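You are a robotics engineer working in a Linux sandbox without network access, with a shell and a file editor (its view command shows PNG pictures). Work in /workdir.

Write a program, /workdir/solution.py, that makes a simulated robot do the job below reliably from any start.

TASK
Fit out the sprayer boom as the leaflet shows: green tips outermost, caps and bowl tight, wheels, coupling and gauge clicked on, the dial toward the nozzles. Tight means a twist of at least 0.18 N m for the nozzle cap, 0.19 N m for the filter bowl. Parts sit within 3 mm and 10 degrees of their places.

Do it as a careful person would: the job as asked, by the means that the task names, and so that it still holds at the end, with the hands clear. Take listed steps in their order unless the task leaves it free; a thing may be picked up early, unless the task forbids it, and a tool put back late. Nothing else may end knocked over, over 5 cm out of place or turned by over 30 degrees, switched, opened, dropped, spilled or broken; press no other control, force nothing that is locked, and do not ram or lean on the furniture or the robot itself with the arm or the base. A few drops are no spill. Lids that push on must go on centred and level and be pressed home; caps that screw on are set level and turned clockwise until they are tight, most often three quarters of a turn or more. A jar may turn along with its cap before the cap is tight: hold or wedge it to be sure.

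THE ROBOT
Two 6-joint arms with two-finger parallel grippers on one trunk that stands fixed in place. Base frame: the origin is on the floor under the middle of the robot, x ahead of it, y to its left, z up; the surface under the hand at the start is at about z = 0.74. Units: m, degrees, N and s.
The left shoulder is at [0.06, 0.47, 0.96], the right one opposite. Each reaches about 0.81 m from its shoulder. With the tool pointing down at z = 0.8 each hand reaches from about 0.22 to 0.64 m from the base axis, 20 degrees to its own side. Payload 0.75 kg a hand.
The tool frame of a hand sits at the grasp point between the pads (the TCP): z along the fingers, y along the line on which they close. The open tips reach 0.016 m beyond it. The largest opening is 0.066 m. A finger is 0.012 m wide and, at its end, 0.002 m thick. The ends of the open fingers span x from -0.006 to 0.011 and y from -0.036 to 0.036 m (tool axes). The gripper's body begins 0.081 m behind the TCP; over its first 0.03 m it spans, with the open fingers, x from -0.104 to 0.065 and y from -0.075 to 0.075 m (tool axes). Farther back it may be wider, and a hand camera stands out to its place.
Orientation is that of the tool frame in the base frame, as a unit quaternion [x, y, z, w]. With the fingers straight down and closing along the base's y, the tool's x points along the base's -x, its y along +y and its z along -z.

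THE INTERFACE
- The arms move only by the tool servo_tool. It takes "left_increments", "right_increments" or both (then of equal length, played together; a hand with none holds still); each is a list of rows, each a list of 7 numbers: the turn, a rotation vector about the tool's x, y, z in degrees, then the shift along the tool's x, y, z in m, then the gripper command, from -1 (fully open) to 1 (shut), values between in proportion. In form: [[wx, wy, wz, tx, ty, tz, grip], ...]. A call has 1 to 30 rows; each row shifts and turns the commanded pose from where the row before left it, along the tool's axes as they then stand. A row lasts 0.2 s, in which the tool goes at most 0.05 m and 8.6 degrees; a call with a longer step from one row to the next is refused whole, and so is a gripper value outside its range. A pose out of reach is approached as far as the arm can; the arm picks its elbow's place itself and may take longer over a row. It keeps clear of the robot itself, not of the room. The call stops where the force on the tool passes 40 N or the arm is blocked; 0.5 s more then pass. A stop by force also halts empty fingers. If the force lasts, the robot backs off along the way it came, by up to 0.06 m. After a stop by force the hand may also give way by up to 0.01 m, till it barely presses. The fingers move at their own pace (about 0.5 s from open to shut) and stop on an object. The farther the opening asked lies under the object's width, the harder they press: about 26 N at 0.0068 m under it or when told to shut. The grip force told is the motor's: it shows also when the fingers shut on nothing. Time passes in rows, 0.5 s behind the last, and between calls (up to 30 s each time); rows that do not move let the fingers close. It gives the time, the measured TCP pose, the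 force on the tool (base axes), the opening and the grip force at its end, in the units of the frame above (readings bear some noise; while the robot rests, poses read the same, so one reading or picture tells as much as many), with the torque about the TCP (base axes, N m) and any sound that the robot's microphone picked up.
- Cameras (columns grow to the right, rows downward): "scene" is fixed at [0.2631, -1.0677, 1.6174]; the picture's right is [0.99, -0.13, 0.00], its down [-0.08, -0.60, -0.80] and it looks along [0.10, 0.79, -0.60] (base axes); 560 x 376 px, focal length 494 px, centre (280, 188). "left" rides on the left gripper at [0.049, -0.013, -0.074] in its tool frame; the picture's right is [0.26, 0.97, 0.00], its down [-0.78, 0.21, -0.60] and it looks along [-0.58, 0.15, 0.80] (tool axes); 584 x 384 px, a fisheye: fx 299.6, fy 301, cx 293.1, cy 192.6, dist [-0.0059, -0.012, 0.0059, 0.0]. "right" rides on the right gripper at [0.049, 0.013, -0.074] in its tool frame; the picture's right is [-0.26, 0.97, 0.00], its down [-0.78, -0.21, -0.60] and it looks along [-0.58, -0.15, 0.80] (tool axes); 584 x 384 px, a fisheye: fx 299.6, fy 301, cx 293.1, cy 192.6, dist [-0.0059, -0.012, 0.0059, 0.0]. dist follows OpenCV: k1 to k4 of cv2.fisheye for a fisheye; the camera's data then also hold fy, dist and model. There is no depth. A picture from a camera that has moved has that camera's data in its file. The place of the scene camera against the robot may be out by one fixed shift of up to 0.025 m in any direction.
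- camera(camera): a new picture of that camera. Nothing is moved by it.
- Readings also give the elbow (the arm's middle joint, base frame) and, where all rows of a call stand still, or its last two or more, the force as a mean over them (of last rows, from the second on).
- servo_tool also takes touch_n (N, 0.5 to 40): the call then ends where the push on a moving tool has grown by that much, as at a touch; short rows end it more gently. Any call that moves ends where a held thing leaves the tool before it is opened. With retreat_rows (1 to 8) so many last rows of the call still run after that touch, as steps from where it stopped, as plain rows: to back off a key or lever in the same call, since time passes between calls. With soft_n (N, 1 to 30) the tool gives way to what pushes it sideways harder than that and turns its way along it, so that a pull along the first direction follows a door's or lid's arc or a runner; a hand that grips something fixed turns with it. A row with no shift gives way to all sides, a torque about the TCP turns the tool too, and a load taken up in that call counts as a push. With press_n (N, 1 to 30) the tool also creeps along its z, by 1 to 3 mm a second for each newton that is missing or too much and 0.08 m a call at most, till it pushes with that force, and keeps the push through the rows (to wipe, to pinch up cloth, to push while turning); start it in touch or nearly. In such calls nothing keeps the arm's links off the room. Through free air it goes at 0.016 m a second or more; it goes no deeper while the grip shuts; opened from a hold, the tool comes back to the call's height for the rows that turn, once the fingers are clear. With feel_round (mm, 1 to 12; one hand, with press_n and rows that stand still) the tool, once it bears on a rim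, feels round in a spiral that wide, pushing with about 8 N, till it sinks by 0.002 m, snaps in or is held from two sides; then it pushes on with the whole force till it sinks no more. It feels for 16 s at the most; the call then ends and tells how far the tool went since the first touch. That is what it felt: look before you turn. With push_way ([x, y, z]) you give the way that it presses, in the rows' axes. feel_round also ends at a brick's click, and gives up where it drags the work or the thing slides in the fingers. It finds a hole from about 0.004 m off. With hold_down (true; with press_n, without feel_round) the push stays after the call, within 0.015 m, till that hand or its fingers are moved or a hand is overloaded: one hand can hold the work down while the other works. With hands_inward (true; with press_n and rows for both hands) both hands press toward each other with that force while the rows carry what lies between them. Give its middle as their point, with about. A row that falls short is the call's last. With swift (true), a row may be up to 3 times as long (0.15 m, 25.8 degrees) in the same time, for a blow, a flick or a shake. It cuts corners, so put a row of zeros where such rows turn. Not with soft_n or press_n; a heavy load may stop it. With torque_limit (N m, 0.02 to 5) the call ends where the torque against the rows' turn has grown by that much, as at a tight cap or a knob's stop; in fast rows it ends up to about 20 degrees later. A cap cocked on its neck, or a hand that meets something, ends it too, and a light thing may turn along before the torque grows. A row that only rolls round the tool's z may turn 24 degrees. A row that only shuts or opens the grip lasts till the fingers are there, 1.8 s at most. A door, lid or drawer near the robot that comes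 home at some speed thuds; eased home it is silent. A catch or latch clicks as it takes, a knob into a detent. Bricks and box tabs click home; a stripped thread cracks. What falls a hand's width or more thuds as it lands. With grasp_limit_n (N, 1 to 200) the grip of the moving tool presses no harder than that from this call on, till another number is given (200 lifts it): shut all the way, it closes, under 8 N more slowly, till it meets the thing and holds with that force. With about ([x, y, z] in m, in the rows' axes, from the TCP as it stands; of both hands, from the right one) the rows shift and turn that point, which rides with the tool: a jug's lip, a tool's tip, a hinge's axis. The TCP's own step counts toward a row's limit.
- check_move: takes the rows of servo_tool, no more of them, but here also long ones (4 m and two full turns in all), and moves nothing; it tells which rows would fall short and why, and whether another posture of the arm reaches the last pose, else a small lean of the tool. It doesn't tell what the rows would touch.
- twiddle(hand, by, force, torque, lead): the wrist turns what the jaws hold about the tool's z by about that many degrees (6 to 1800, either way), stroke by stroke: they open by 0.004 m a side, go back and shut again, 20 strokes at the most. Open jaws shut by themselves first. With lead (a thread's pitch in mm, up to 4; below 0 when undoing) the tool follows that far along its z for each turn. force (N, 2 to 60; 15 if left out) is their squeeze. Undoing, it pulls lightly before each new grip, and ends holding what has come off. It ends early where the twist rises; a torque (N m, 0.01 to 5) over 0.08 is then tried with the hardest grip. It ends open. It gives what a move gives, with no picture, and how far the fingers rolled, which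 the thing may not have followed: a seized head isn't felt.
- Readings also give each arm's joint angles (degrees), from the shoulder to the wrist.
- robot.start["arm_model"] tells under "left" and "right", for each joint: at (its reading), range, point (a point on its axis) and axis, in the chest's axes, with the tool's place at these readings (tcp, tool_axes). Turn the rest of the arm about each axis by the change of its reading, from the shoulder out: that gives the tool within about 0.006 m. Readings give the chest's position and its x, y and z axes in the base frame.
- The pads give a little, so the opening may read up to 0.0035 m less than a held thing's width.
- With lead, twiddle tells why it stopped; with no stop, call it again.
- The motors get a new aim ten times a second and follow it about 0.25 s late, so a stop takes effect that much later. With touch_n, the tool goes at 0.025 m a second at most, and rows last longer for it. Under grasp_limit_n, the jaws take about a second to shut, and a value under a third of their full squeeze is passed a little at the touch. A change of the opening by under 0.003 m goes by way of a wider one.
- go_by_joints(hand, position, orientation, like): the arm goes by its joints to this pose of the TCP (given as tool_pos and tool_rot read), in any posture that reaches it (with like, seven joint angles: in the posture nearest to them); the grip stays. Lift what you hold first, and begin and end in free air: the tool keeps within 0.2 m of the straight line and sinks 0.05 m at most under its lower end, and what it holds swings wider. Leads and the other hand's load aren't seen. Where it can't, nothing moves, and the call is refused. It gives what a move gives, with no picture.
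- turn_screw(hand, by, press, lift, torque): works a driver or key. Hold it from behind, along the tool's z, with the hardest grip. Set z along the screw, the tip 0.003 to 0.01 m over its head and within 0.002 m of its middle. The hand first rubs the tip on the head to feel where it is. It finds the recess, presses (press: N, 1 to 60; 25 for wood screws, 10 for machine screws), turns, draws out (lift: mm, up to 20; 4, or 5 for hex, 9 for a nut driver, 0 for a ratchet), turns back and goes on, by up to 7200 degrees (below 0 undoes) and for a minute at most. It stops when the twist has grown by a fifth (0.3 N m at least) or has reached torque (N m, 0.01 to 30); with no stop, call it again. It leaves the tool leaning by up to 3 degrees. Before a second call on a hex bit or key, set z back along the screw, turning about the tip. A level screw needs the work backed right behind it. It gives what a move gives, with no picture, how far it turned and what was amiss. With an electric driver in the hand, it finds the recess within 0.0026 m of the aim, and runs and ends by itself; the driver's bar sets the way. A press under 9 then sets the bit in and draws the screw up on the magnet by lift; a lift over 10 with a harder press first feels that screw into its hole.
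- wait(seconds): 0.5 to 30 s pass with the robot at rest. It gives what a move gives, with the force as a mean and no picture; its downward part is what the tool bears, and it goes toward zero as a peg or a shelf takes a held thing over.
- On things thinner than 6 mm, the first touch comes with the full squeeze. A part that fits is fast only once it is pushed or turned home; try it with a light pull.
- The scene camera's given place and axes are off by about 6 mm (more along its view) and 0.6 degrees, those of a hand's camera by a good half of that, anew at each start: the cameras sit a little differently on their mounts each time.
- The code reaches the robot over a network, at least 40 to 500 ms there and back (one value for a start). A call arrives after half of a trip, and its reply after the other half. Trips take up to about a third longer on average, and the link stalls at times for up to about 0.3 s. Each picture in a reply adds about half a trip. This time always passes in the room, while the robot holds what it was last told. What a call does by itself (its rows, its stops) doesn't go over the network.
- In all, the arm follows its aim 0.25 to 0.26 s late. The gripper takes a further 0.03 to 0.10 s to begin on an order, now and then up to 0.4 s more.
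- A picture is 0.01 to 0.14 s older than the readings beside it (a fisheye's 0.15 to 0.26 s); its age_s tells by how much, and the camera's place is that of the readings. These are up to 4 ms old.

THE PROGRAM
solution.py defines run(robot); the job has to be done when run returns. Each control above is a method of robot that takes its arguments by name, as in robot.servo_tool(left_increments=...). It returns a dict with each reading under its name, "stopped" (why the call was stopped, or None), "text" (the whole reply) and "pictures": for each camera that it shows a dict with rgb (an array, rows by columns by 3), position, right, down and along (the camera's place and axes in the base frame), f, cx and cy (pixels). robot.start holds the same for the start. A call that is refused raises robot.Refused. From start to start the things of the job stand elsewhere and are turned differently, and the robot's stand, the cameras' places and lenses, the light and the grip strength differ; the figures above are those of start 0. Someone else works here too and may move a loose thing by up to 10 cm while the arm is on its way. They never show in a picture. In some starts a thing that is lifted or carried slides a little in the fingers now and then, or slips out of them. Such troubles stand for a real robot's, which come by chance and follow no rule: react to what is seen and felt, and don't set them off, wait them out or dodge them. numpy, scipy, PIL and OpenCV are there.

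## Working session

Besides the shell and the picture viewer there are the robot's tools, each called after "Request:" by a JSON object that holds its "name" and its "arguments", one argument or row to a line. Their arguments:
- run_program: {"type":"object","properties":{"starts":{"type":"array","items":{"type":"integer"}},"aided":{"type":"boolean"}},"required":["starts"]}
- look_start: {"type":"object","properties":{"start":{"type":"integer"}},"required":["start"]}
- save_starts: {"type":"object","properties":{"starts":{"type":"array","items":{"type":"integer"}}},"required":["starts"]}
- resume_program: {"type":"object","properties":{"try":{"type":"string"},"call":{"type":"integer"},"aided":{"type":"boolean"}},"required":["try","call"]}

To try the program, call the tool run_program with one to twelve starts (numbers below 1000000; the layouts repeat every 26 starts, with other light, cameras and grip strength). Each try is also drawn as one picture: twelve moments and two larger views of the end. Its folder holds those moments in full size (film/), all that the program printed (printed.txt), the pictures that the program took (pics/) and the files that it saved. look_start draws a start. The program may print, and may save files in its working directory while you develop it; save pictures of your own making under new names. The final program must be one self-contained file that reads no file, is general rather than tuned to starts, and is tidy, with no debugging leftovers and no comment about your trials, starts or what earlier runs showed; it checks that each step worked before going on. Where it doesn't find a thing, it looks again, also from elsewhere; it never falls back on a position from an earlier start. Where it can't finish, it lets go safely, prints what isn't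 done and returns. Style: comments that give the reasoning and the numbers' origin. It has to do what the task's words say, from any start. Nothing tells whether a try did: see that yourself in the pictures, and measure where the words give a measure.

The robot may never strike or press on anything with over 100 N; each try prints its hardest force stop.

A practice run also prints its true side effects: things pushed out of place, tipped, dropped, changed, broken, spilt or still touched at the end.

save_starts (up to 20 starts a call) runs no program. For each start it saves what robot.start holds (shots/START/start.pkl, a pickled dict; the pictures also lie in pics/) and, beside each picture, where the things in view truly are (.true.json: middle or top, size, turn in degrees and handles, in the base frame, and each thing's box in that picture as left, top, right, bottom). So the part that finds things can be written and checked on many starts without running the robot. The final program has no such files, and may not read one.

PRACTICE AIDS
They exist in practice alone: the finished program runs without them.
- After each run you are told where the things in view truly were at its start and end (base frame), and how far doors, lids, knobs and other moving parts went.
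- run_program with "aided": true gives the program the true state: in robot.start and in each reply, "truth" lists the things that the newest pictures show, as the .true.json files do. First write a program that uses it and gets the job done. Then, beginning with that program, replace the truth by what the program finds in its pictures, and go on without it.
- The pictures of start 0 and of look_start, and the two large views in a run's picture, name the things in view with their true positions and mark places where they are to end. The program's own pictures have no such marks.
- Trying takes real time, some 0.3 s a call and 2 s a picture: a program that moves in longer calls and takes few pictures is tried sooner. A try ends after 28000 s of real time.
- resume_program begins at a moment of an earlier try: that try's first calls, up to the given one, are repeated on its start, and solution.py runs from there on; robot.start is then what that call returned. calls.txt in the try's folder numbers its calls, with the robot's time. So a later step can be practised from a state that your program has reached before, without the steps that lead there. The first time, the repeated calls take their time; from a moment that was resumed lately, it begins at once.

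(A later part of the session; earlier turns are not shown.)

```bash
cd /workdir && cat src/70_plan.py
```

```text
# ---------------------------------------------------------------- keeping clear

def skin(corners, spacing):
    """Points all over the convex hull of some corners, given in mm."""
    corners, points = np.array(list(corners), float), []
    for a, b, c in corners[ConvexHull(corners).simplices]:
        shares = grid(*[np.linspace(0, 1, int(2 * norm(side) / spacing) + 2) for side in (b - a, c - a)])
        points.append(a + shares[shares.sum(1) < 1.001] @ [b - a, c - a])
    points = np.concatenate([corners, *points])
    return points[np.union1d(np.unique((points / spacing).round(), axis=0, return_index=True)[1], range(len(corners)))] * MM


# The hand as seen from the side: a finger with its knuckle; the rail, the camera, the bracket and the wrist.
FINGER_CORNERS = FINGER_WEDGE + [(x, y, z) for y in (5, 30) for x, z in ((-27, -68), (25, -68), (-20, -95), (15, -95))]
FINGER_SKIN, FINE_FINGER_SKIN = skin(FINGER_CORNERS, 5), skin(FINGER_CORNERS, 2)
BODY_SKIN = np.concatenate([skin(itertools.product(*sides), 14) for sides in (
    ((-25, 18), (-77, 77), (-92, -125)), ((18, 66), (-25, 25), (-84, -112)),
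    ((-113, -25), (-26, 26), (-118, -168)), ((-40, 35), (-35, 35), (-105, -250)))])


def hand_skin(opening, finger=FINGER_SKIN):
    finger = finger + EY * opening / 2
    return np.concatenate([finger, finger * [1, -1, 1], BODY_SKIN])


class Relief:
    """The heights of all that is on the bench. A hand that is above them can also go straight up."""

    CELL, CORNER, SIZE = 1.5 * MM, np.array([0.1, -0.9]), np.array([600, 1200])
    MARGINS = 0, 1, 2, 3, 4, 6, 8       # in cells
    patches = {}

    def __init__(self, solids):
        heights = np.full(self.SIZE, TABLE_Z, np.float32)
        heights[:self._cells(np.array([0.18, 0]))[0]] = 0.85      # the stand that bears the arms
        for shape, pose in solids:
            key = shape, pose.tobytes()
            if key not in self.patches:
                self.patches[key] = self._patch(shape, pose)
            cells, tops = self.patches[key]
            heights[cells] = np.maximum(heights[cells], tops)
        # Heights are known better than places, so a margin counts only a third upward.
        self.maps = np.stack([cv2.dilate(heights, cv2.getStructuringElement(cv2.MORPH_ELLIPSE, (2 * n + 1,) * 2))
                              + np.float32(n * self.CELL / 3) for n in self.MARGINS], -1)

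    def _cells(self, points):
        return np.clip(np.round((points[..., :2] - self.CORNER) / self.CELL).astype(int), 0, self.SIZE - 1)

    def _patch(self, shape, pose):
        outline = self._cells(apply(pose, shape.points))
        cells = grid(*(np.arange(low, high + 1) for low, high in zip(outline.min(0), outline.max(0))))
        eye = apply(pose, shape.centre) + 30 * UP
        rays = unit(np.c_[self.CORNER + cells * self.CELL, np.full(len(cells), TABLE_Z)] - eye)
        batches = np.array_split(rays @ pose[:3, :3], len(rays) // 4000 + 1)    # all at once would take too much memory
        depths = np.concatenate([shape.cast(apply(inv(pose), eye), batch)[0] for batch in batches])
        return tuple(cells.T), eye[2] + depths * rays[:, 2]

    def clearance(self, points):
        """The widest margin that these points all keep; below 0 if they touch something."""
        kept = (points[:, 2:] > self.maps[tuple(self._cells(points).T)]).all(0).sum()
        return (-1, *self.MARGINS)[kept] * self.CELL

    def rise(self, points, margin=12 * MM):
        """How far the points have to go up to keep a margin."""
        return (self.maps[(*self._cells(points).T, self.MARGINS.index(round(margin / self.CELL)))] - points[:, 2]).max()


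class FineRelief(Relief):
    """The same for tight spots: finer, over the 0.3 m round a point."""

    CELL, SIZE = 0.5 * MM, np.array([600, 600])
    MARGINS = 0, 2, 3, 4, 5, 6, 7, 8, 10, 12, 16

    def __init__(self, solids, middle):
        self.CORNER, self.patches = middle[:2] - self.SIZE * self.CELL / 2, {}
        super().__init__(solids)


# ---------------------------------------------------------------- planning a part's way

SPARE = 8 * MM      # of opening, on the way in and out

Grasp = collections.namedtuple("Grasp", "pose width opening")       # pose: the hand's, in the part's frame
Move = collections.namedtuple("Move", "cost arm grasp end")         # end: the part's pose, or None for anywhere
NO_MOVE = Move(np.inf, None, None, None)


def cheapest(moves):
    return min(moves, key=lambda move: move.cost)


def between_fingers(points, margin):
    """Which points, given in the hand's frame, the closing fingers would sweep over or come near."""
    x, _, z = points.T
    return (z < margin) & (x > 0.35 * z - 5 * MM - margin) & (x < 5 * MM - 0.2 * z + margin)


@functools.lru_cache(None)
def surface(kind):
    """Points of a part's outlines from all sides."""
    return np.unique(np.concatenate([kind.shape.edges(yaw_matrix(a * DEG)[:, 0])[0] for a in range(0, 180, 20)]), axis=0)


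@functools.lru_cache(None)
def pinch_pose(kind, pitch):
    """A hand that pinches a part across its axis, pitched about the line between the pads.

    It moves up the axis as far as it must to clear a flange; None if that takes it off the part.
    A lying part's flange gets a wider berth, most of all where it is farther from the camera, whose depth is least sure.
    """
    flange = kind.shape.points[kind.round & (abs(kind.shape.points[:, 1]) > kind.grips[0][1] / 2 + 1.5 * MM)]
    lying = abs(pitch) > 50 * DEG
    depth = 3.2 * MM if lying else 4.5 * MM     # there is less room under a lying part's middle
    berth = 4.5 * MM if lying and pitch < 0 else 2.2 * MM
    for height in np.arange(kind.pinch + 2.5 * MM * (lying and len(flange) > 0), kind.height + 0.5 * MM, 0.5 * MM):
        pose = frame(facing(0, pitch), UP * height) @ shift(UP * depth)
        if not between_fingers(apply(inv(pose), flange), berth).any():
            return pose
    return None


def pose_cost(arm, relief, hand, points, overtravel=0.0):
    """What speaks against working at a pose: strain there and on the way up, a tight squeeze, a strong lean."""
    cost = arm.strain(raised(hand, -overtravel))
    if cost < np.inf:
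        cost = max(cost, arm.strain(raised(hand, 40 * MM)))
    if cost == np.inf:
        return cost
    clearance = relief.clearance(apply(hand, points))
    if clearance <= 0:
        return np.inf if clearance < 0 else 20.0
    # Lamps mirror in what the camera sees from straight above, and wash its colours out.
    glare = max(0.0, 1 - angle_between(hand[:3, :3] @ arm.mount[:3, 3], UP) / (27 * DEG))
    return cost + (4 * MM / clearance) ** 2 + (angle_between(hand[:3, 2], -UP) / (38 * DEG)) ** 3 + 0.7 * glare


class Choices:
    """The cost of each grasp, by grip and pitch, on a part at a pose."""

    PITCHES = np.r_[np.arange(-48, 49, 6), np.arange(55, 160, 7), -np.arange(55, 160, 7), 180] * DEG

    def __init__(self, arm, relief, kind, pose, grips=None, overtravel=0.0, letdowns=()):
        self.arm, self.kind, self.pose, self.grips = arm, kind, pose, grips or kind.grips
        self.costs = np.full((len(self.grips), len(self.PITCHES)), np.inf)
        possible = [pinch_pose(kind, pitch) is not None for pitch in self.PITCHES]
        for i, (spin, width) in enumerate(self.grips):
            points = hand_skin(width + SPARE)
            downward = np.cos(self.PITCHES) * pose[2, 2] - np.sin(self.PITCHES) * (pose[2, :3] @ yaw_matrix(spin)[:, 0])
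            if abs(pose[2, :3] @ yaw_matrix(spin)[:, 1]) < 0.25:    # both fingers at about one height
                for j in np.flatnonzero((downward > np.cos(80 * DEG)) & possible):
                    hand = pose @ self.grasp(i, j).pose
                    self.costs[i, j] = pose_cost(arm, relief, hand, points, overtravel) + distaste(hand, letdowns)

    def grasp(self, i, j):
        spin, width = self.grips[i]
        return Grasp(frame(yaw_matrix(spin)) @ pinch_pose(self.kind, self.PITCHES[j]), width, width + SPARE)

    def move_to(self, places, any_spin):
        """The best way to take the part to other choices' pose with one grasp.

        If it may end turned anyhow about its axis, the two ends need only share their pitch.
        """
        costs = self.costs + (places.costs.min(0) if any_spin else places.costs)
        i, j = np.unravel_index(costs.argmin(), costs.shape)
        hand = places.pose @ places.grasp(places.costs[:, j].argmin() if any_spin else i, j).pose
        return Move(costs[i, j], self.arm, self.grasp(i, j), hand @ inv(self.grasp(i, j).pose))


def distaste(hand, letdowns):
    """A cost for being like grasps that have failed, so that the next try differs."""
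    return sum(4 * max(0.0, 1 - norm(rotvec(hand @ inv(other))) / (50 * DEG))
               for other in letdowns if norm((hand - other)[:3, 3]) < 15 * MM)


def free_spots(bench, relief, cost, count):
    """The cheapest places apart from each other, with 35 mm of bare bench all round."""
    places = apply(bench.boom.pose, grid(np.arange(-0.165, 0.15, 0.015), np.arange(-0.54, 0.55, 0.015), [0]))
    around = grid(*[np.array([-22, 0, 22]) * MM] * 2, [6 * MM])
    chosen = []
    for place in sorted(places, key=cost):
        apart = len(chosen) < count and all(norm(place - other) > 0.07 for other in chosen + bench.bumps)
        if apart and relief.rise(place + around) < 0:
            chosen.append(place)
    return chosen


class Planner:
    """Plans a part's next move: to its seat if one grasp will do, else to a free spot on the way there.

    Setting a part down lets the other hand take over, and lets a fallen part be stood up in stages.
    """

    RELAY = 1.5     # the cost of setting a part down
    STAGES = 4

    def __init__(self, arms, bench, thing, seat):
        self.arms, self.bench, self.thing, self.kind = arms, bench, thing, thing.kind
        self.relief, self.any_spin = Relief(bench.fixtures() + bench.loose(thing)), seat.any_spin
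        grips = [(spin * DEG, self.kind.grips[0][1]) for spin in range(0, 360, 12)] if self.any_spin else None
        sunk = bench.ground(thing.centre) - apply(thing.pose, self.kind.shape.points)[:, 2].min()
        self.start = raised(thing.pose, sunk if 0 < sunk < 5 * MM else 0)
        self.picks = [Choices(arm, self.relief, self.kind, self.start, letdowns=bench.letdowns) for arm in arms]
        self.places = [Choices(arm, self.relief, self.kind, seat.pose(bench.boom.pose), grips, seat.overtravel) for arm in arms]
        if seat.joint == SCREWED:       # the hand needs room to turn: 24 degrees either way, better 60
            for places in self.places:
                turned = np.array([np.roll(places.costs, steps, 0) for steps in range(-5, 6)])
                places.costs = (turned[3:8].max(0) + np.minimum(turned, 12).mean(0)) / 2
        self.direct = cheapest(a.move_to(b, self.any_spin) for a, b in zip(self.picks, self.places))

    def choices(self, pose):
        return [Choices(arm, self.relief, self.kind, pose) for arm in self.arms]

    def in_place(self):
        """The best move for a part that is on its seat already, and so keeps its spin."""
        for picks, places in zip(self.picks, self.places):
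            for i, (spin, _) in enumerate(picks.grips if self.any_spin else ()):
                step = round((spin + rotvec(inv(places.pose) @ self.start)[2]) / (12 * DEG)) % len(places.grips)
                picks.costs[i] += places.costs[step]
        return cheapest(a.move_to(b, self.any_spin) for a, b in zip(self.picks, self.places))

    def stations(self, rests):
        """Both hands' choices on the part, resting in these ways between the arms or near where it is."""
        def reaches(place):
            return np.array([norm(place - arm.shoulder) for arm in self.arms])

        spots = free_spots(self.bench, self.relief, lambda place: reaches(place).max() + max(0, 0.32 - place[0]), 3)
        spots += free_spots(self.bench, self.relief, lambda place: norm(place - self.thing.centre) + abs(reaches(place) - 0.5).min(), 2)
        return [self.choices(upright(*spot[:2], yaw) @ rest)
                for spot in spots for rest in rests for yaw in self.kind.yaws(rest, 45 * DEG)]

    def relay(self, stations):
        """The first move of the best way by some of these stations, with the cost of the whole way."""
        leaving = np.array([[choices.costs for choices in station] for station in stations])     # station, arm, grip, pitch
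        arriving = leaving.min(2, keepdims=True) if self.kind.round else leaving
        onward = np.array([places.costs.min(0, keepdims=True) if self.any_spin else places.costs for places in self.places])
        for _ in range(self.STAGES):
            remaining = self.RELAY + (leaving + onward).min((1, 2, 3), keepdims=True)
            onward = np.minimum(onward, (arriving + remaining).min(0))
        return cheapest(move._replace(cost=rest + move.cost) for rest, station in zip(remaining.flat, stations)
                        for a, b in zip(self.picks, station) for move in [a.move_to(b, self.kind.round)])

    def pinch(self, arm, relief, finger, way):
        """A move that pinches the part anyhow: high or low on it, shallow, off centre, askew or end to end.

        way: the hand's lean about x and y and its heading; the pinch's height on the part, offset and depth.
        """
        turn, (height, aside, depth) = rot([*way[:2], 0]) @ facing(way[2]), way[3:]
        hand = frame(turn, apply(self.start, UP * height)) @ shift((aside, 0, depth))
        points = apply(inv(hand) @ self.start, surface(self.kind))
        surely, maybe = (points[between_fingers(points, margin), 1] for margin in (-2 * MM, 1.5 * MM))
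        if len(surely) == 0 or np.ptp(maybe) > FULL_OPENING - 6 * MM:
            return NO_MOVE
        hand, opening = hand @ shift(EY * (maybe.min() + maybe.max()) / 2), np.ptp(maybe) + 5 * MM
        cost = (pose_cost(arm, relief, hand, hand_skin(opening, finger)) + distaste(hand, self.bench.letdowns)
                + self.skew(turn) ** 2 + (np.ptp(maybe) - np.ptp(surely)) / MM + (aside / (3 * MM)) ** 2 + 2 * MM / depth)
        return Move(cost, arm, Grasp(inv(self.start) @ hand, None, opening), None)

    def skew(self, turn):
        """The pads square the part up, which may tip a standing one but only swings a lying one round. 1 is tolerable."""
        return abs(wrap(angle_between(turn[:, 1], self.start[:3, 2]), 90 * DEG)) / ((7 if self.thing.standing else 22) * DEG)

    def rescue(self):
        """The safest move that just gets the part out: the best few pinches of a grid, refined in a finer relief."""
        steps = np.array([7 * DEG, 7 * DEG, 10 * DEG, 0.2 * self.kind.height, 2.5 * MM, 2.5 * MM])
        turns = [(way, rot([*way[:2], 0]) @ facing(way[2]))
                 for way in grid(range(-9, 10), range(-9, 10), range(36)) * steps[:3] if norm(way[:2]) < 65 * DEG]
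        spots = grid((1.5, 2.5, 3.5, 4.5), (-1, 0, 1), (0.6, 1.6)) * steps[3:]
        ways = [(arm, np.r_[way, spot]) for way, turn in turns if self.skew(turn) < 2
                for arm in self.arms if arm.strain(frame(turn, self.thing.centre)) < np.inf for spot in spots]
        fine = FineRelief(self.bench.fixtures() + self.bench.loose(self.thing), self.thing.centre), FINE_FINGER_SKIN
        for model, count in ((self.relief, FINGER_SKIN), 1500), (fine, 12):
            ways = sorted(ways, key=lambda entry: self.pinch(entry[0], *model, entry[1]).cost)[:count]
        moves, chance = [NO_MOVE], np.random.default_rng(0)
        for arm, way in ways:
            moves.append(self.pinch(arm, *fine, way))
            for _ in range(250):
                other = way + steps * chance.normal(0, 0.3, 6)
                other[3:] = np.clip(other[3:], spots.min(0), spots.max(0))
                move = self.pinch(arm, *fine, other)
                if move.cost < moves[-1].cost:
                    way, moves[-1] = other, move
        return cheapest(moves)

    def best(self):
        """The next move; it is self.direct if it ends at the seat."""
        move, stations = self.direct, []
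        lying = [rest for rest in self.kind.rests[1:] if rest[2, 2] > -0.9 and not self.thing.standing]
        for good_enough, rests in ((self.RELAY + 1, self.kind.rests[:1]), (6, lying)):
            if move.cost > good_enough and rests:
                stations += self.stations(rests)
                move = cheapest([move, self.relay(stations)])
        afterward = 5 if self.thing.standing else 10    # about what is still to do after a rescue
        if move.cost > afterward + 2:
            rescue = self.rescue()
            move = cheapest([move, rescue._replace(cost=rescue.cost + afterward)])
        return move


# ---------------------------------------------------------------- the leaflet's steps

LOOSE, SCREWED, CLICKED = "loose", "screwed", "clicked"


class Seat:
    """A part's place on the boom, in mm, with the heights of its foot as it meets its mate,
    when the hand has slid it on as far as it goes without force, and when it is home."""

    SLACK = 2.5 * MM

    def __init__(self, kind, x, y, joint, mouth, slid, home):
        self.kind, self.joint, self.any_spin = kind, joint, kind is not GAUGE
        self.place, self.depth, self.proud = np.array([x, y, home]) * MM, (mouth - home) * MM, (slid - home) * MM
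        # The most turn that it can take: the threads run half a turn and three turns, and may take a turn to catch.
        self.thread = {CAP: 700, BOWL: 1900}.get(kind, 0) * DEG
        self.overtravel = 15 * MM if joint == CLICKED else 0.0      # the soft arm presses by being aimed lower
        self.name = f"{kind.name} at {y} mm along the boom"

    def pose(self, boom):
        return boom @ shift(self.place)

    def has(self, boom, pose, height):
        """Whether a part at this pose is on the seat's axis, rightly turned, and no more than a height from home.

        The task allows 3 mm and 10 degrees; a little is kept back for the error of the pictures.
        """
        off = inv(self.pose(boom)) @ pose
        turn = angle_between(off[:3, 2], UP) if self.any_spin else norm(rotvec(off))
        return norm(off[:2, 3]) < self.SLACK and off[2, 3] < height + self.SLACK and turn < 8 * DEG

    @property
    def under(self):
        """The seat of the part that this one covers, if any."""
        return [seat for seat in SEATS[:SEATS.index(self)] if (seat.place[:2] == self.place[:2]).all()][-1:]


# The fingers meet the nozzle's rim before a strainer is home; it drops the rest of the way.
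SEATS = ([Seat(STRAINER, NOZZLE_X, y, LOOSE, 74, 56, 48) for y in NOZZLE_YS]
         + [Seat(GREEN_TIP if abs(y) > 100 else RED_TIP, NOZZLE_X, y, LOOSE, 77, 72, 72) for y in NOZZLE_YS]
         + [Seat(CAP, NOZZLE_X, y, SCREWED, 79.5, 66, 64) for y in NOZZLE_YS]
         + [Seat(SCREEN, FEED_X, FILTER_Y, LOOSE, 60.4, 48, 48), Seat(BOWL, FEED_X, FILTER_Y, SCREWED, 100, 54, 48)]
         + [Seat(WHEEL, VALVE_X, y, CLICKED, 69.7, 59.5, 57) for y in VALVE_YS]
         + [Seat(GAUGE, FEED_X, SOCKET_Y, CLICKED, 67.2, 51.5, 50), Seat(COUPLING, FEED_X, PLUG_Y, CLICKED, 71.9, 60, 52)])
```

```bash
cd /workdir && cat src/80_job.py | head -290
```

```text
# ---------------------------------------------------------------- handling a part

class Hold:
    """A part in a hand."""

    FORCE = 30      # N; naming a force also makes the jaws shut gently

    def __init__(self, crew, arm, thing, grasp):
        self.crew, self.arm, self.thing, self.kind, self.grasp = crew, arm, thing, thing.kind, grasp
        self.in_hand, self.width, self.carried = inv(arm.hand) @ thing.pose, grasp.width, False
        self.pinch = UP * apply(grasp.pose, -4 * MM * UP)[2]    # the point of its axis between the pads

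    @property
    def pose(self):
        return self.arm.hand @ self.in_hand

    @property
    def points(self):
        return apply(self.in_hand, self.kind.shape.points)

    def hand_for(self, pose):
        return pose @ inv(self.in_hand)

    def height_over(self, pose):
        return (self.pose - pose)[2, 3]

    def cost_at(self, pose, relief):
        return pose_cost(self.arm, relief, self.hand_for(pose), hand_skin(self.grasp.opening))

    def state(self, tag, end):  #D
        arm = self.arm  #D
        note('    ' + tag, 'foot', (self.pose - end)[:3, 3] / MM, 'goal', (arm.goal @ self.in_hand - end)[2, 3] / MM, 'F', arm.reply[arm.side + '_contact_force'], 'w', arm.width / MM)  #D
  #D
    def grip(self):
        if self.width and not self.thing.standing:      # feel first: a hard grip on a rim would shoot the part away
            self.arm.set_opening(0, grasp_limit_n=4)
            note('    feel', self.arm.width / MM, self.arm.reply[self.arm.side + '_grip_force'])  #D
            self.check()
        self.arm.set_opening(0, grasp_limit_n=self.FORCE)
        note('    shut', self.arm.width / MM, self.arm.reply[self.arm.side + '_grip_force'], 'pinch', apply(self.in_hand, self.pinch) / MM)  #D
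        self.width = self.width or max(self.arm.width, 9 * MM)      # a rescue is content with any hold
        self.check()

    def check(self):
        """The pads give, so the opening reads up to 3.5 mm under the part's width."""
        if not -4.5 * MM < self.arm.width - self.width < 3 * MM:
            raise Trouble(f"the {self.kind.name} is not in the hand as it should be")

    def lift(self, height):
        self.carried = True
        self.arm.go(raised(self.arm.hand, height), 6 * MM, rest=1)
        self.look()

    def loosen(self):
        self.arm.relax()
        self.arm.set_opening(max(self.grasp.opening, self.arm.width + 4 * MM))
        self.carried = False

    def release(self):
        self.loosen()
        hand = self.arm.hand
        self.arm.go(raised(hand, max(30 * MM, (self.crew.over(hand) - hand)[2, 3])), 7 * MM)

    def push(self, pose, height):
        """Sends the part to a height over a pose, and tells by how much it stays above that."""
        self.arm.go(self.hand_for(raised(pose, height)), 2 * MM, free=False)
        self.state('push', pose)  #D
        self.check()
        return self.height_over(pose) - height

    def bear(self, pose, force, spiral=0.0):
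        """Presses the part down where it rests, and maybe slides it round in a spiral that widens to a radius."""
        hand = self.hand_for(raised(pose, self.height_over(pose)))
        shares = np.linspace(0.25, 1, 24 * (spiral > 0))
        self.arm.follow([shift(yaw_matrix(8 * np.pi * share)[:, 0] * share * spiral) @ hand for share in shares] + [hand],
                        free=False, push=force)
        self.state('stir' if spiral else 'bear %d' % force, pose)  #D
        self.check()

    def look(self, trust=1.2):
        """Measures how the part sits between the fingers.

        A far slide is believed only if it explains the picture better by the factor trust, as shade can mimic one.
        """
        self.check()
        arm, shape, pinch, axis = self.arm, self.kind.shape, apply(self.in_hand, self.pinch), self.in_hand[:3, 2]
        if abs(axis[1]) > 0.3:      # pinched askew, just to be laid elsewhere
            return
        glance = self.crew.glance(arm, [(shape, self.pose)])
        # The pads centre the part and square it up; it can only slide between them, pivot in the pinch and roll.
        hand = arm.hand
        pose = hand @ shift(-EY * pinch[1]) @ turn_about(pinch, swing(axis, axis * [1, 0, 1])) @ self.in_hand
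        axes = np.kron(np.eye(2), hand[:3, :3].T)
        axes[:3, :3] = np.cross(hand[:3, 1], pose[:3, 2]), hand[:3, 1], pose[:3, 2]
        belief = axes.T @ spread(2 * DEG, 4 * DEG, 6 * DEG, 1.5 * MM, 0.5 * MM, 1.5 * MM) @ axes

        def fitted(start):
            return Fit([(glance.view, glance.scene)], shape, start, belief, (12, 6, 3), self.pinch)

        def merit(fit):
            distance = norm(apply(fit.pose, shape.centre) - glance.view.eye)
            return max(0, glance.match(shape, fit.pose)[0]) / distance ** 2 * fit.share ** 0.3

        fit = fitted(pose)
        slid = max((fitted(turn_about(apply(hand, pinch), rot(hand[:3, 1] * turn * DEG)) @ pose @ shift(-UP * drop * MM))
                    for turn, drop in ((0, 5), (0, 10), (18, 2), (-18, 2), (40, 2), (-40, 2))), key=merit)
        note('      slid?', round(fit.share, 2), round(slid.share, 2), round(merit(slid) / (merit(fit) + 1e-9), 2))  #D
        if merit(slid) > trust * merit(fit) and slid.share > fit.share:
            fit = fitted(slid.pose)
        new = inv(hand) @ fit.pose  #D
        note('    held', round(fit.share, 2), 'w', arm.width / MM, 'pinch', apply(new, self.pinch) / MM, 'dfoot', (new - self.in_hand)[:3, 3] / MM, 'drot', rotvec(new @ inv(self.in_hand)) / DEG, true(apply(fit.pose, shape.centre)))  #D
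        keep(glance.view, Thing(self.kind, fit.pose))  #D
        if fit.share < 0.17:
            raise Trouble(f"the picture does not show how the {self.kind.name} is held")
        self.in_hand = inv(hand) @ fit.pose


class Screwing:
    """Screws a held part down, stroke by stroke. Turns count clockwise from how it was set on.

    The hand often has to lean, so it circles the thread's axis instead of rolling about its own.
    """

    WIDE = 52 * MM      # an opening that clears the bowl and a cap's wings
    STEP = 12 * DEG     # a seated thread gains 0.03 N m a degree, so no step can strip it
    FREE, TIGHT = 0.1, 0.21     # N m: the most that a running thread shows, and a little over the task's twist

    def __init__(self, hold, seat, end):
        self.hold, self.arm, self.relief = hold, hold.arm, hold.crew.relief()
        self.pose, self.midway = raised(end, hold.height_over(end)), raised(end, seat.proud / 2)
        self.hand_turn, self.turned = 0.0, 0.0
        self.friction = []      # torques read while nothing resisted: the joints' own friction

    def hand_at(self, turn):
        return self.hold.hand_for(self.pose @ frame(yaw_matrix(-turn)))

    def room(self, sense):
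        """The turn up to which the arm and the boom let the hand go, clockwise (1) or back (-1)."""
        costs = np.array([pose_cost(self.arm, self.relief, self.hand_at(sense * turn * DEG), hand_skin(self.WIDE), 5 * MM)
                          for turn in range(6, 121, 6)])
        return sense * 6 * DEG * np.cumprod(costs < min(21, costs[:4].max() + 1.5)).sum()

    def turn_to(self, turn, step, **options):
        turns = np.linspace(self.hand_turn, turn, int(abs(turn - self.hand_turn) / step) + 2)[1:]
        self.hand_turn = turn
        return self.arm.follow([self.hand_at(turn) for turn in turns], **options)

    def stroke(self):
        """Turns in steps, lightly pressed so that the thread takes, until it resists; gives the highest twist.

        Pads that slip walk off the part sideways, which also ends the stroke.
        """
        way, place, twists = self.room(1) - self.hand_turn, self.hold.pose[:3, 3], [0.0]
        count = max(2, int(np.ceil(way / self.STEP)))
        for _ in range(count):
            moved = self.turn_to(self.hand_turn + way / count, 5 * DEG, free=False, push=4)
            torque = self.arm.torque_about(self.pose[:3, 3])
            twists.append(torque - np.median(self.friction[-5:] or [torque]))
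            if twists[-1] < self.FREE:
                self.friction.append(torque)
                self.turned += way / count
            note('    step', round(self.hand_turn / DEG), round(self.turned / DEG), 'twist', twists[-1], 'T', torque, self.arm.reply[self.arm.side + '_wrist_torque'][2], 'F', self.arm.force, 'w', self.arm.width / MM, 'drift', (self.hold.pose[:3, 3] - place) / MM)  #D
            if (not moved or twists[-1] > self.TIGHT or min(twists[-2:]) > self.FREE
                    or norm(level(self.hold.pose[:3, 3] - place)) > 4.5 * MM):
                break
        return max(twists[-2:])

    def regrip(self):
        """Opens, swings back and grips again: a cap clear of its wings or, if that leaves no stroke, on their ends."""
        hold, arm = self.hold, self.arm
        arm.relax()
        arm.set_opening(self.WIDE)
        if hold.kind is CAP or self.turned > 900 * DEG: arm.look(); note('    yaw', round((rotvec(self.pose)[2] - self.turned) / DEG), true(apply(self.pose, hold.kind.shape.centre)))  #D
        self.pose, hold.in_hand, hold.width = self.midway, inv(hold.grasp.pose), hold.grasp.width
        starts = np.arange(self.room(-1), self.room(1) - 14 * DEG, 3 * DEG)
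        if hold.kind is CAP:
            wings = self.pose[:3, :3] @ yaw_matrix(-self.turned)[:, 0]
            along = np.array([abs(self.hand_at(turn)[:3, 1] @ wings) for turn in starts])
            between, on_ends = starts[along < np.sin(38 * DEG)], starts[along > np.cos(6 * DEG)]
            starts, hold.width = (between, hold.width) if len(between) else (on_ends, np.ptp(CAP.shape.points[:, 0]))
        if len(starts) == 0:
            raise Trouble(f"there is no room to turn the {hold.kind.name}")
        self.turn_to(starts[0] - 4 * DEG, 7 * DEG)
        self.turn_to(starts[0], 5 * DEG)
        self.friction = self.friction[-2:] + [arm.torque_about(self.pose[:3, 3])]
        note('    regrip', round(starts[0] / DEG), 'friction', np.array(self.friction))  #D
        if norm((arm.hand - self.hand_at(starts[0]))[:3, 3]) > 2 * MM:
            arm.settle(self.hand_at(starts[0]), 2 * MM)
        hold.grip()

    def tighten(self, limit):
        """Goes on until the part has withstood the twist in two grips in a row; gives up at a limit of turn."""
        withstood = 0
        for _ in range(45):
            before = self.turned
            tight = self.stroke() > self.TIGHT
            withstood = tight + withstood * (self.turned - before < 1.5 * self.STEP)
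            if withstood == 2 or self.turned > limit:
                break
            self.regrip()
        return withstood > 0


class Job(Crew):
    """Works through the leaflet."""

    TRIES = 7

    def __init__(self, robot):
        super().__init__(robot)
        self.hold, self.last_seen, self.tried = None, None, []
        self.done, self.fast, self.disturbed, self.doubted = set(), set(), set(), set()
        self.tries, self.turned = dict.fromkeys(SEATS, 0), dict.fromkeys(SEATS, 0.0)

    # --- getting a part

    def choose(self, seat):
        """The handiest part for a seat. If one has been moved or dropped, it is looked for first."""
        kind = seat.kind
        needed = sum(other.kind is kind and other not in self.bench.fitted for other in SEATS)
        distances = 0 * self.spots[:, 0] if self.last_seen is None else norm(level(self.spots - self.last_seen))
        self.search(0.04 + np.exp(-(distances / 0.13) ** 2), lambda: len(self.stock(kind)) >= needed, [kind])
        things = self.stock(kind) or [thing for thing in self.bench.things if thing.kind is kind]
        if not things:
            self.tries[seat] += 2
            raise Trouble(f"no {kind.name} is to be seen")
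        return min(things, key=lambda thing: Planner(self.arms, self.bench, thing, seat).direct.cost)

    def inspect(self, arm, thing, hand=None):
        """Looks at a part and its neighbours from the side, then from over where the hand is to grip it, or another side."""
        self.last_seen, over = thing.centre, arm.hand if hand is None else self.over(hand)
        self.stand_back(arm, thing.centre, over)
        aslant = self.glance(arm)
        if hand is None:
            self.stand_back(arm, thing.centre, arm.hand)
        else:
            self.travel(arm, over)
        close = self.glance(arm)
        before = thing.pose  #D
        self.bench.examine(thing, aslant, close)
        note('    moved', (thing.pose - before)[:3, 3] / MM, rotvec(thing.pose @ inv(before)) / DEG, 'tilt', round(angle_between(thing.pose[:3, 2], UP) / DEG), true(thing.centre))  #D
        keep(aslant.view, thing); keep(close.view, thing)  #D
        for glance in aslant, close:
            self.bench.notice(glance, but=thing)
        if thing not in self.bench.things:
            raise Trouble(f"the {thing.kind.name} is no longer where it was")

    def approach(self, thing, seat, plan=Planner.best):
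        """Plans a part's next move and takes the hand over it; plans anew if the close look differs."""
        for again in range(4):
            planner = Planner(self.arms, self.bench, thing, seat)
            move = plan(planner)
            if move.cost == np.inf:
                if again:
                    raise Trouble(f"no hand gets at the {thing.kind.name}")
                self.inspect(min(self.arms, key=lambda arm: norm(arm.shoulder - thing.centre)), thing)
                continue
            before, points = planner.start @ move.grasp.pose, hand_skin(move.grasp.opening)
            planned, self.tried = pose_cost(move.arm, planner.relief, before, points), [before]
            note('  pick', thing.kind.name, thing.centre, move.arm.side, 'direct' if move is planner.direct else 'rescue' if move.end is None else 'relay %d' % (angle_between(move.end[:3, 2], UP) / DEG), round(move.cost, 1), 'pitch', round(angle_between(move.grasp.pose[:3, 2], -UP) / DEG), 'lean', round(angle_between(before[:3, 2], -UP) / DEG), 'open', move.grasp.opening / MM)  #D
            centre = thing.centre
            self.inspect(move.arm, thing, before)
            hand = thing.pose @ move.grasp.pose
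            apart, bent = norm(level((hand - before)[:3, 3])), norm(rotvec(hand @ inv(before)))
            cost = pose_cost(move.arm, self.relief(thing), raised(hand, max(0, (before - hand)[2, 3])), points)
            if move.end is not None and apart < 10 * MM and bent < 15 * DEG and cost < min(planned + 4, 10):
                return move, move is planner.direct
            # In a tight spot the pictures' own scatter changes the verdict, so a plan stands if they differ no more.
            if norm(thing.centre - centre) < (2 if again else 0.7) * MM and bent < 8 * DEG:
                grasp = move.grasp._replace(pose=inv(thing.pose) @ shift(level(thing.centre - centre) / 2) @ before)
                return move._replace(grasp=grasp), move is planner.direct
        raise Trouble(f"the pictures disagree on how the {thing.kind.name} rests")

    def take(self, arm, thing, grasp):
        """Comes down on a part and grips it. The aim is corrected above its neighbours, above itself and at the end."""
        hand, arm.opening = thing.pose @ grasp.pose, grasp.opening
        over_part = apply(thing.pose, thing.kind.shape.points)[:, 2].max() - hand[2, 3] + 8 * MM
        over_others = self.relief(thing).rise(apply(hand, hand_skin(grasp.opening)), 6 * MM) + 4 * MM
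        if over_others > over_part:
            arm.settle(raised(hand, over_others), np.array([1.2, 1.2, 2.5]) * MM)
        arm.settle(raised(hand, over_part), 2 * MM)
        arm.settle(hand, np.array([2 if thing.standing else 1.2, 1.2, 1.5]) * MM)
        self.hold = Hold(self, arm, thing, grasp)
        self.hold.grip()

    def pick_up(self, thing, move):
        self.take(move.arm, thing, move.grasp)
        self.bench.things.remove(thing)
```

```bash
cd /workdir && cat src/80_job.py | tail -n +291
```

```text
        self.hold.lift(25 * MM)

    def hemmed_in(self):
        """The parts on the boom's plate that would be hard to get at once the boom fills up."""
        relief = Relief(self.bench.fixtures() + [(seat.kind.shape, seat.pose(self.boom.pose))
                                                 for seat in SEATS if seat.joint == LOOSE])
        return [thing for thing in self.bench.things if thing.kind.grips and self.boom.near(thing.centre, 15 * MM)
                and all(Choices(arm, relief, thing.kind, thing.pose).costs.min() > 3 for arm in self.arms)]

    def lay_aside(self, thing):
        seat = next(seat for seat in SEATS if seat.kind is thing.kind)
        self.pick_up(thing, self.approach(thing, seat, Planner.rescue)[0])
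        self.put_away()

    def fetch(self, seat):
        """Gets a part into a hand that can take it to the seat; gives the pose in which it is to end there."""
        thing = self.choose(seat)
        for _ in range(Planner.STAGES + 2):
            move, direct = self.approach(thing, seat)
            self.pick_up(thing, move)
            if direct:
                return move.end
            if move.end is None:
                self.put_away()
            else:
                self.lower(self.carry(move.end, 15 * MM))
        raise Trouble(f"the {thing.kind.name} does not stay as it is set down")

    def carry(self, pose, height, any_spin=True, proud=0.0):
        """Takes the held part to a height over a pose, and sees whether it has slid on the way.

        Gives that pose, turned about the upright if a slide calls for it. proud: how far above it the hand will let go.
        """
        hold, relief = self.hold, self.relief()
        for tolerated in np.array([6, 8, 12]) * DEG:
            spins = np.arange(-180, 180, 12) * DEG if any_spin else np.zeros(1)
            poses = [turn_about(apply(pose, hold.kind.shape.centre), yaw_matrix(spin)) @ pose for spin in spins]
            costs = [hold.cost_at(raised(pose, proud + 3 * MM), relief) for pose in poses] + abs(spins) / (12 * DEG)
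            if costs.min() == np.inf:
                break
            pose = poses[costs.argmin()]
            hand = hold.hand_for(raised(pose, height))
            self.travel(hold.arm, hand, hold.points)
            hold.look()
            if norm(rotvec(hold.hand_for(pose) @ inv(hand))) < tolerated:
                return pose
        raise Trouble(f"the {hold.kind.name} has slid too far in the fingers")

    def lower(self, pose):
        """Down until the bench holds the part back, and lets go. In free air the lag stays under 1.5 mm, the force under 2.5 N."""
        hold = self.hold
        try:
            hold.arm.settle(raised(hold.hand_for(pose), 5 * MM), 2 * MM)
        except Trouble:
            self.bench.bumps = self.bench.bumps[-1:] + [pose[:3, 3]]
            raise
        for depth in (1, 3, 5, 7):
            if hold.push(pose, -depth * MM) / (1.5 * MM) + hold.arm.force[2] / 2.5 > 2:
                break
        hold.thing.pose = pose
        self.bench.things.append(hold.thing)
        self.let_go()

    def put_away(self):
        """Lays the held part on a free spot: as it rested before if the hand can do that, else as it hangs."""
        hold, relief = self.hold, self.relief()
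        spots = free_spots(self.bench, relief, lambda place: norm(place - hold.pose[:3, 3])
                           + 3 * abs(norm(place - hold.arm.shoulder) - 0.52), 6)
        for turn in hold.thing.pose[:3, :3], hold.pose[:3, :3]:
            poses = [upright(*spot[:2], yaw) @ hold.kind.laid(turn) for spot in spots for yaw in np.arange(0, 360, 20) * DEG]
            costs = [hold.cost_at(raised(pose, 3 * MM), relief) + 3 * norm(level((pose - hold.pose)[:3, 3])) for pose in poses]
            if min(costs) < np.inf:
                pose, hold.width = poses[np.argmin(costs)], hold.arm.width
                self.travel(hold.arm, hold.hand_for(raised(pose, 20 * MM)), hold.points)
                with contextlib.suppress(Trouble):
                    hold.look()
                return self.lower(pose)
        raise Trouble(f"there is no place to lay the {hold.kind.name}")

    def let_go(self):
        self.last_seen = self.hold.pose[:3, 3]
        self.hold.release()
        self.hold = None

    # --- fitting it

    def slide_on(self, seat, end):
        """Lowers the part in short steps, feeling round where it catches; tells whether it went on."""
        hold, stirs = self.hold, 4
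        while hold.height_over(end) > seat.proud + Seat.SLACK:
            held_back = hold.push(end, max(hold.height_over(end) - 8 * MM, seat.proud - 2 * MM))
            if held_back > 4 * MM and hold.height_over(end) > seat.proud + Seat.SLACK:
                if stirs == 0:
                    return False
                before = hold.height_over(end)
                hold.bear(end, 5, 3 * MM)
                stirs = stirs - 1 if hold.height_over(end) < before - 1 * MM else 0
        return True

    def insert(self, seat, end):
        """Sets the part over its seat by a picture that shows both, and lowers it; if it catches, looks again."""
        hold, headroom = self.hold, (25 if seat.kind is CAP else 10) * MM     # a cap has the tip to clear
        for _ in range(4):
            self.disturbed.add(seat)
            end = self.carry(end, seat.depth + headroom, seat.any_spin, seat.proud)
            for height in (6 * MM, 3 * MM):
                hold.arm.go(hold.hand_for(raised(end, seat.depth + height)), 2.5 * MM)
                hold.state('over', end)  #D
            went_on = self.slide_on(seat, end)
            if went_on and (seat.kind is not CAP or self.tip_shows(*seat.under)):
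                hold.carried = False
                return end
            hold.arm.go(raised(hold.arm.hand, seat.depth + 8 * MM - hold.height_over(end)), 3 * MM, rest=1)
            if went_on:
                raise Trouble(f"no tip shows through the {seat.name}")
            hold.look(trust=1.03)
        raise Trouble(f"the {seat.name} does not go on")

    def tip_shows(self, seat):
        """Whether a tip, which has lain loose for a while, pokes through the held cap. It is doubted only once.

        Its likeness is over 0.05 if it is there, and about -0.4 if it is not.
        """
        hold, view = self.hold, self.view(self.hold.arm, [(CAP.shape, self.hold.pose)])
        glance = Glance(view, [hold.arm.fingers(view), (BOOM, self.boom.pose), (CAP.shape, hold.pose)])
        note('    tip shows', glance.match(seat.kind.shape, seat.pose(self.boom.pose), 2)[1:3])  #D
        if seat in self.doubted or glance.match(seat.kind.shape, seat.pose(self.boom.pose), 2)[1] > -0.15:
            return True
        self.doubted.add(seat)
        return False

    def retake(self, seat):
        """Grips a part that is on its seat but not home; one that sits askew or spins freely is lifted and set on anew."""
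        thing = self.bench.fitted.pop(seat)
        self.disturbed.add(seat)
        move = Planner(self.arms, self.bench, thing, seat).in_place()
        self.tried = [thing.pose @ move.grasp.pose]
        if move.cost == np.inf:
            raise Trouble(f"no hand gets at the {seat.name}")
        self.bench.fitted[seat], move.arm.opening = thing, FULL_OPENING
        self.travel(move.arm, self.over(thing.pose @ move.grasp.pose))
        self.view(move.arm)
        del self.bench.fitted[seat]
        self.take(move.arm, thing, move.grasp)
        on_thread, spinning = self.turned[seat] > 60 * DEG, self.turned[seat] > seat.thread
        if (on_thread or seat.has(self.boom.pose, thing.pose, seat.proud)) and not spinning:
            return frame(swing(thing.pose[:3, 2], UP) @ thing.pose[:3, :3], seat.pose(self.boom.pose)[:3, 3])
        self.hold.lift(seat.depth + 8 * MM)
        self.turned[seat] = 0.0
        return self.insert(seat, move.end)

    def click(self, end):
        """Presses harder and harder until the catch is heard. The gauge takes about 9 N, the coupling 20 N."""
        for force in range(6, 33, 3):
            if self.hold.arm.latched:
                break
            self.hold.bear(end, force, 1.2 * MM * (force == 27))
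        self.hold.loosen()
        return self.hold.arm.latched

    def screw(self, seat, end):
        screwing = Screwing(self.hold, seat, end)
        try:
            if self.turned[seat]:       # it may be tight already, so the friction has to be read in the air
                screwing.regrip()
            return screwing.tighten(seat.thread - self.turned[seat])
        finally:
            self.turned[seat] += screwing.turned

    def attempt(self, seat):
        self.fast.discard(seat)
        self.doubted.discard(seat)
        for arm in self.arms:
            arm.latched = False
        if seat in self.bench.fitted:
            end = self.retake(seat)
        else:
            end, self.turned[seat] = self.insert(seat, self.fetch(seat)), 0.0
        if seat.joint == LOOSE or (self.screw(seat, end) if seat.joint == SCREWED else self.click(end)):
            self.fast.add(seat)
        self.let_go()

    def review(self, seat):
        """Looks how a seat's part sits: from one side, and unless it is plainly home, from a second."""
        arm, shape, home, glances = self.away[0], seat.kind.shape, seat.pose(self.boom.pose), []
        for _ in range(2):
            self.bench.fitted[seat] = Thing(seat.kind, raised(home, seat.proud))     # to be kept clear of
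            self.stand_back(arm, apply(home, UP * max(seat.kind.height - 10 * MM, shape.centre[2])), arm.hand)
            del self.bench.fitted[seat]
            glances.append(self.glance(arm, [(shape, home)]))
            pose = self.bench.seated(seat, glances)
            at_home = pose is not None and seat.has(self.boom.pose, pose, 0)
            if at_home:
                break
        note('  REVIEW', seat.name, len(glances), 'none' if pose is None else ((inv(home) @ pose)[:3, 3] / MM, round(angle_between(pose[:3, 2], UP) / DEG)), 'home', at_home, 'fast', seat in self.fast, true(apply(home, shape.centre)))  #D
        if pose is not None: keep(glances[-1].view, Thing(seat.kind, pose))  #D
        self.disturbed.discard(seat)
        self.done.discard(seat)
        if pose is None:
            self.disturbed.update(seat.under)
            return
        if at_home:
            pose = frame(swing(pose[:3, 2], UP) @ pose[:3, :3], home[:3, 3])
            if seat in self.fast and (seat.joint != CLICKED or arm.latched):
                self.done.add(seat)
        self.bench.fitted[seat] = Thing(seat.kind, pose)

    def tidy_up(self):
        """Frees the hand after a step that went wrong, and looks at the seats that have been worked on."""
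        for tries_left in range(5, -1, -1):
            try:
                if self.hold and self.hold.carried and self.hold.arm.width > 4 * MM and tries_left > 2:
                    self.put_away()
                if self.hold:
                    self.let_go()
                while self.disturbed:
                    self.review(max(self.disturbed, key=SEATS.index))
                return
            except Trouble as trouble:
                note('TROUBLE in tidy_up', trouble)  #D
                if tries_left == 0:
                    raise trouble

    def try_to(self, step, subject):
        self.tried = []
        try:
            step(subject)
        except Trouble as trouble:
            note('TROUBLE', trouble)  #D
            print(f"Setback: {trouble}.")
            self.bench.letdowns += self.tried
        self.tidy_up()

    def fit_out(self):
        """Takes the seats in the leaflet's order, and tries each until it is seen to be done.

        Parts that lie between the pipes are laid aside first, while there is most room and nothing to knock off.
        """
        for _ in range(5):
            for thing in self.hemmed_in()[:1]:
                self.try_to(self.lay_aside, thing)
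        while True:
            ready = [seat for seat in SEATS if seat not in self.done and self.tries[seat] < self.TRIES
                     and all(other in self.bench.fitted for other in seat.under)]
            if not ready:
                return
            self.tries[ready[0]] += 1
            note('SEAT', ready[0].name, self.tries[ready[0]], 't', self.away[0].reply['time_s'])  #D
            self.try_to(self.attempt, ready[0])


def run(robot):
    job = Job(robot)
    try:
        job.survey()
        note('surveyed', time.process_time(), job.boom.pose[:2, 3], [(t.kind.name, (apply(inv(job.boom.pose), t.centre)[:2] / MM).round().tolist()) for t in job.bench.things if not t.kind.grips])  #D
        job.fit_out()
    except (Trouble, robot.Refused) as trouble:
        print(f"Cannot go on: {trouble}.")
    with contextlib.suppress(Trouble, robot.Refused):
        if job.hold:
            job.let_go()
        for arm in job.away:
            job.park(arm)
    undone = [seat.name for seat in SEATS if seat not in job.done]
    print("Not done: " + "; ".join(undone) + "." if undone else "The boom is fitted out.")
```

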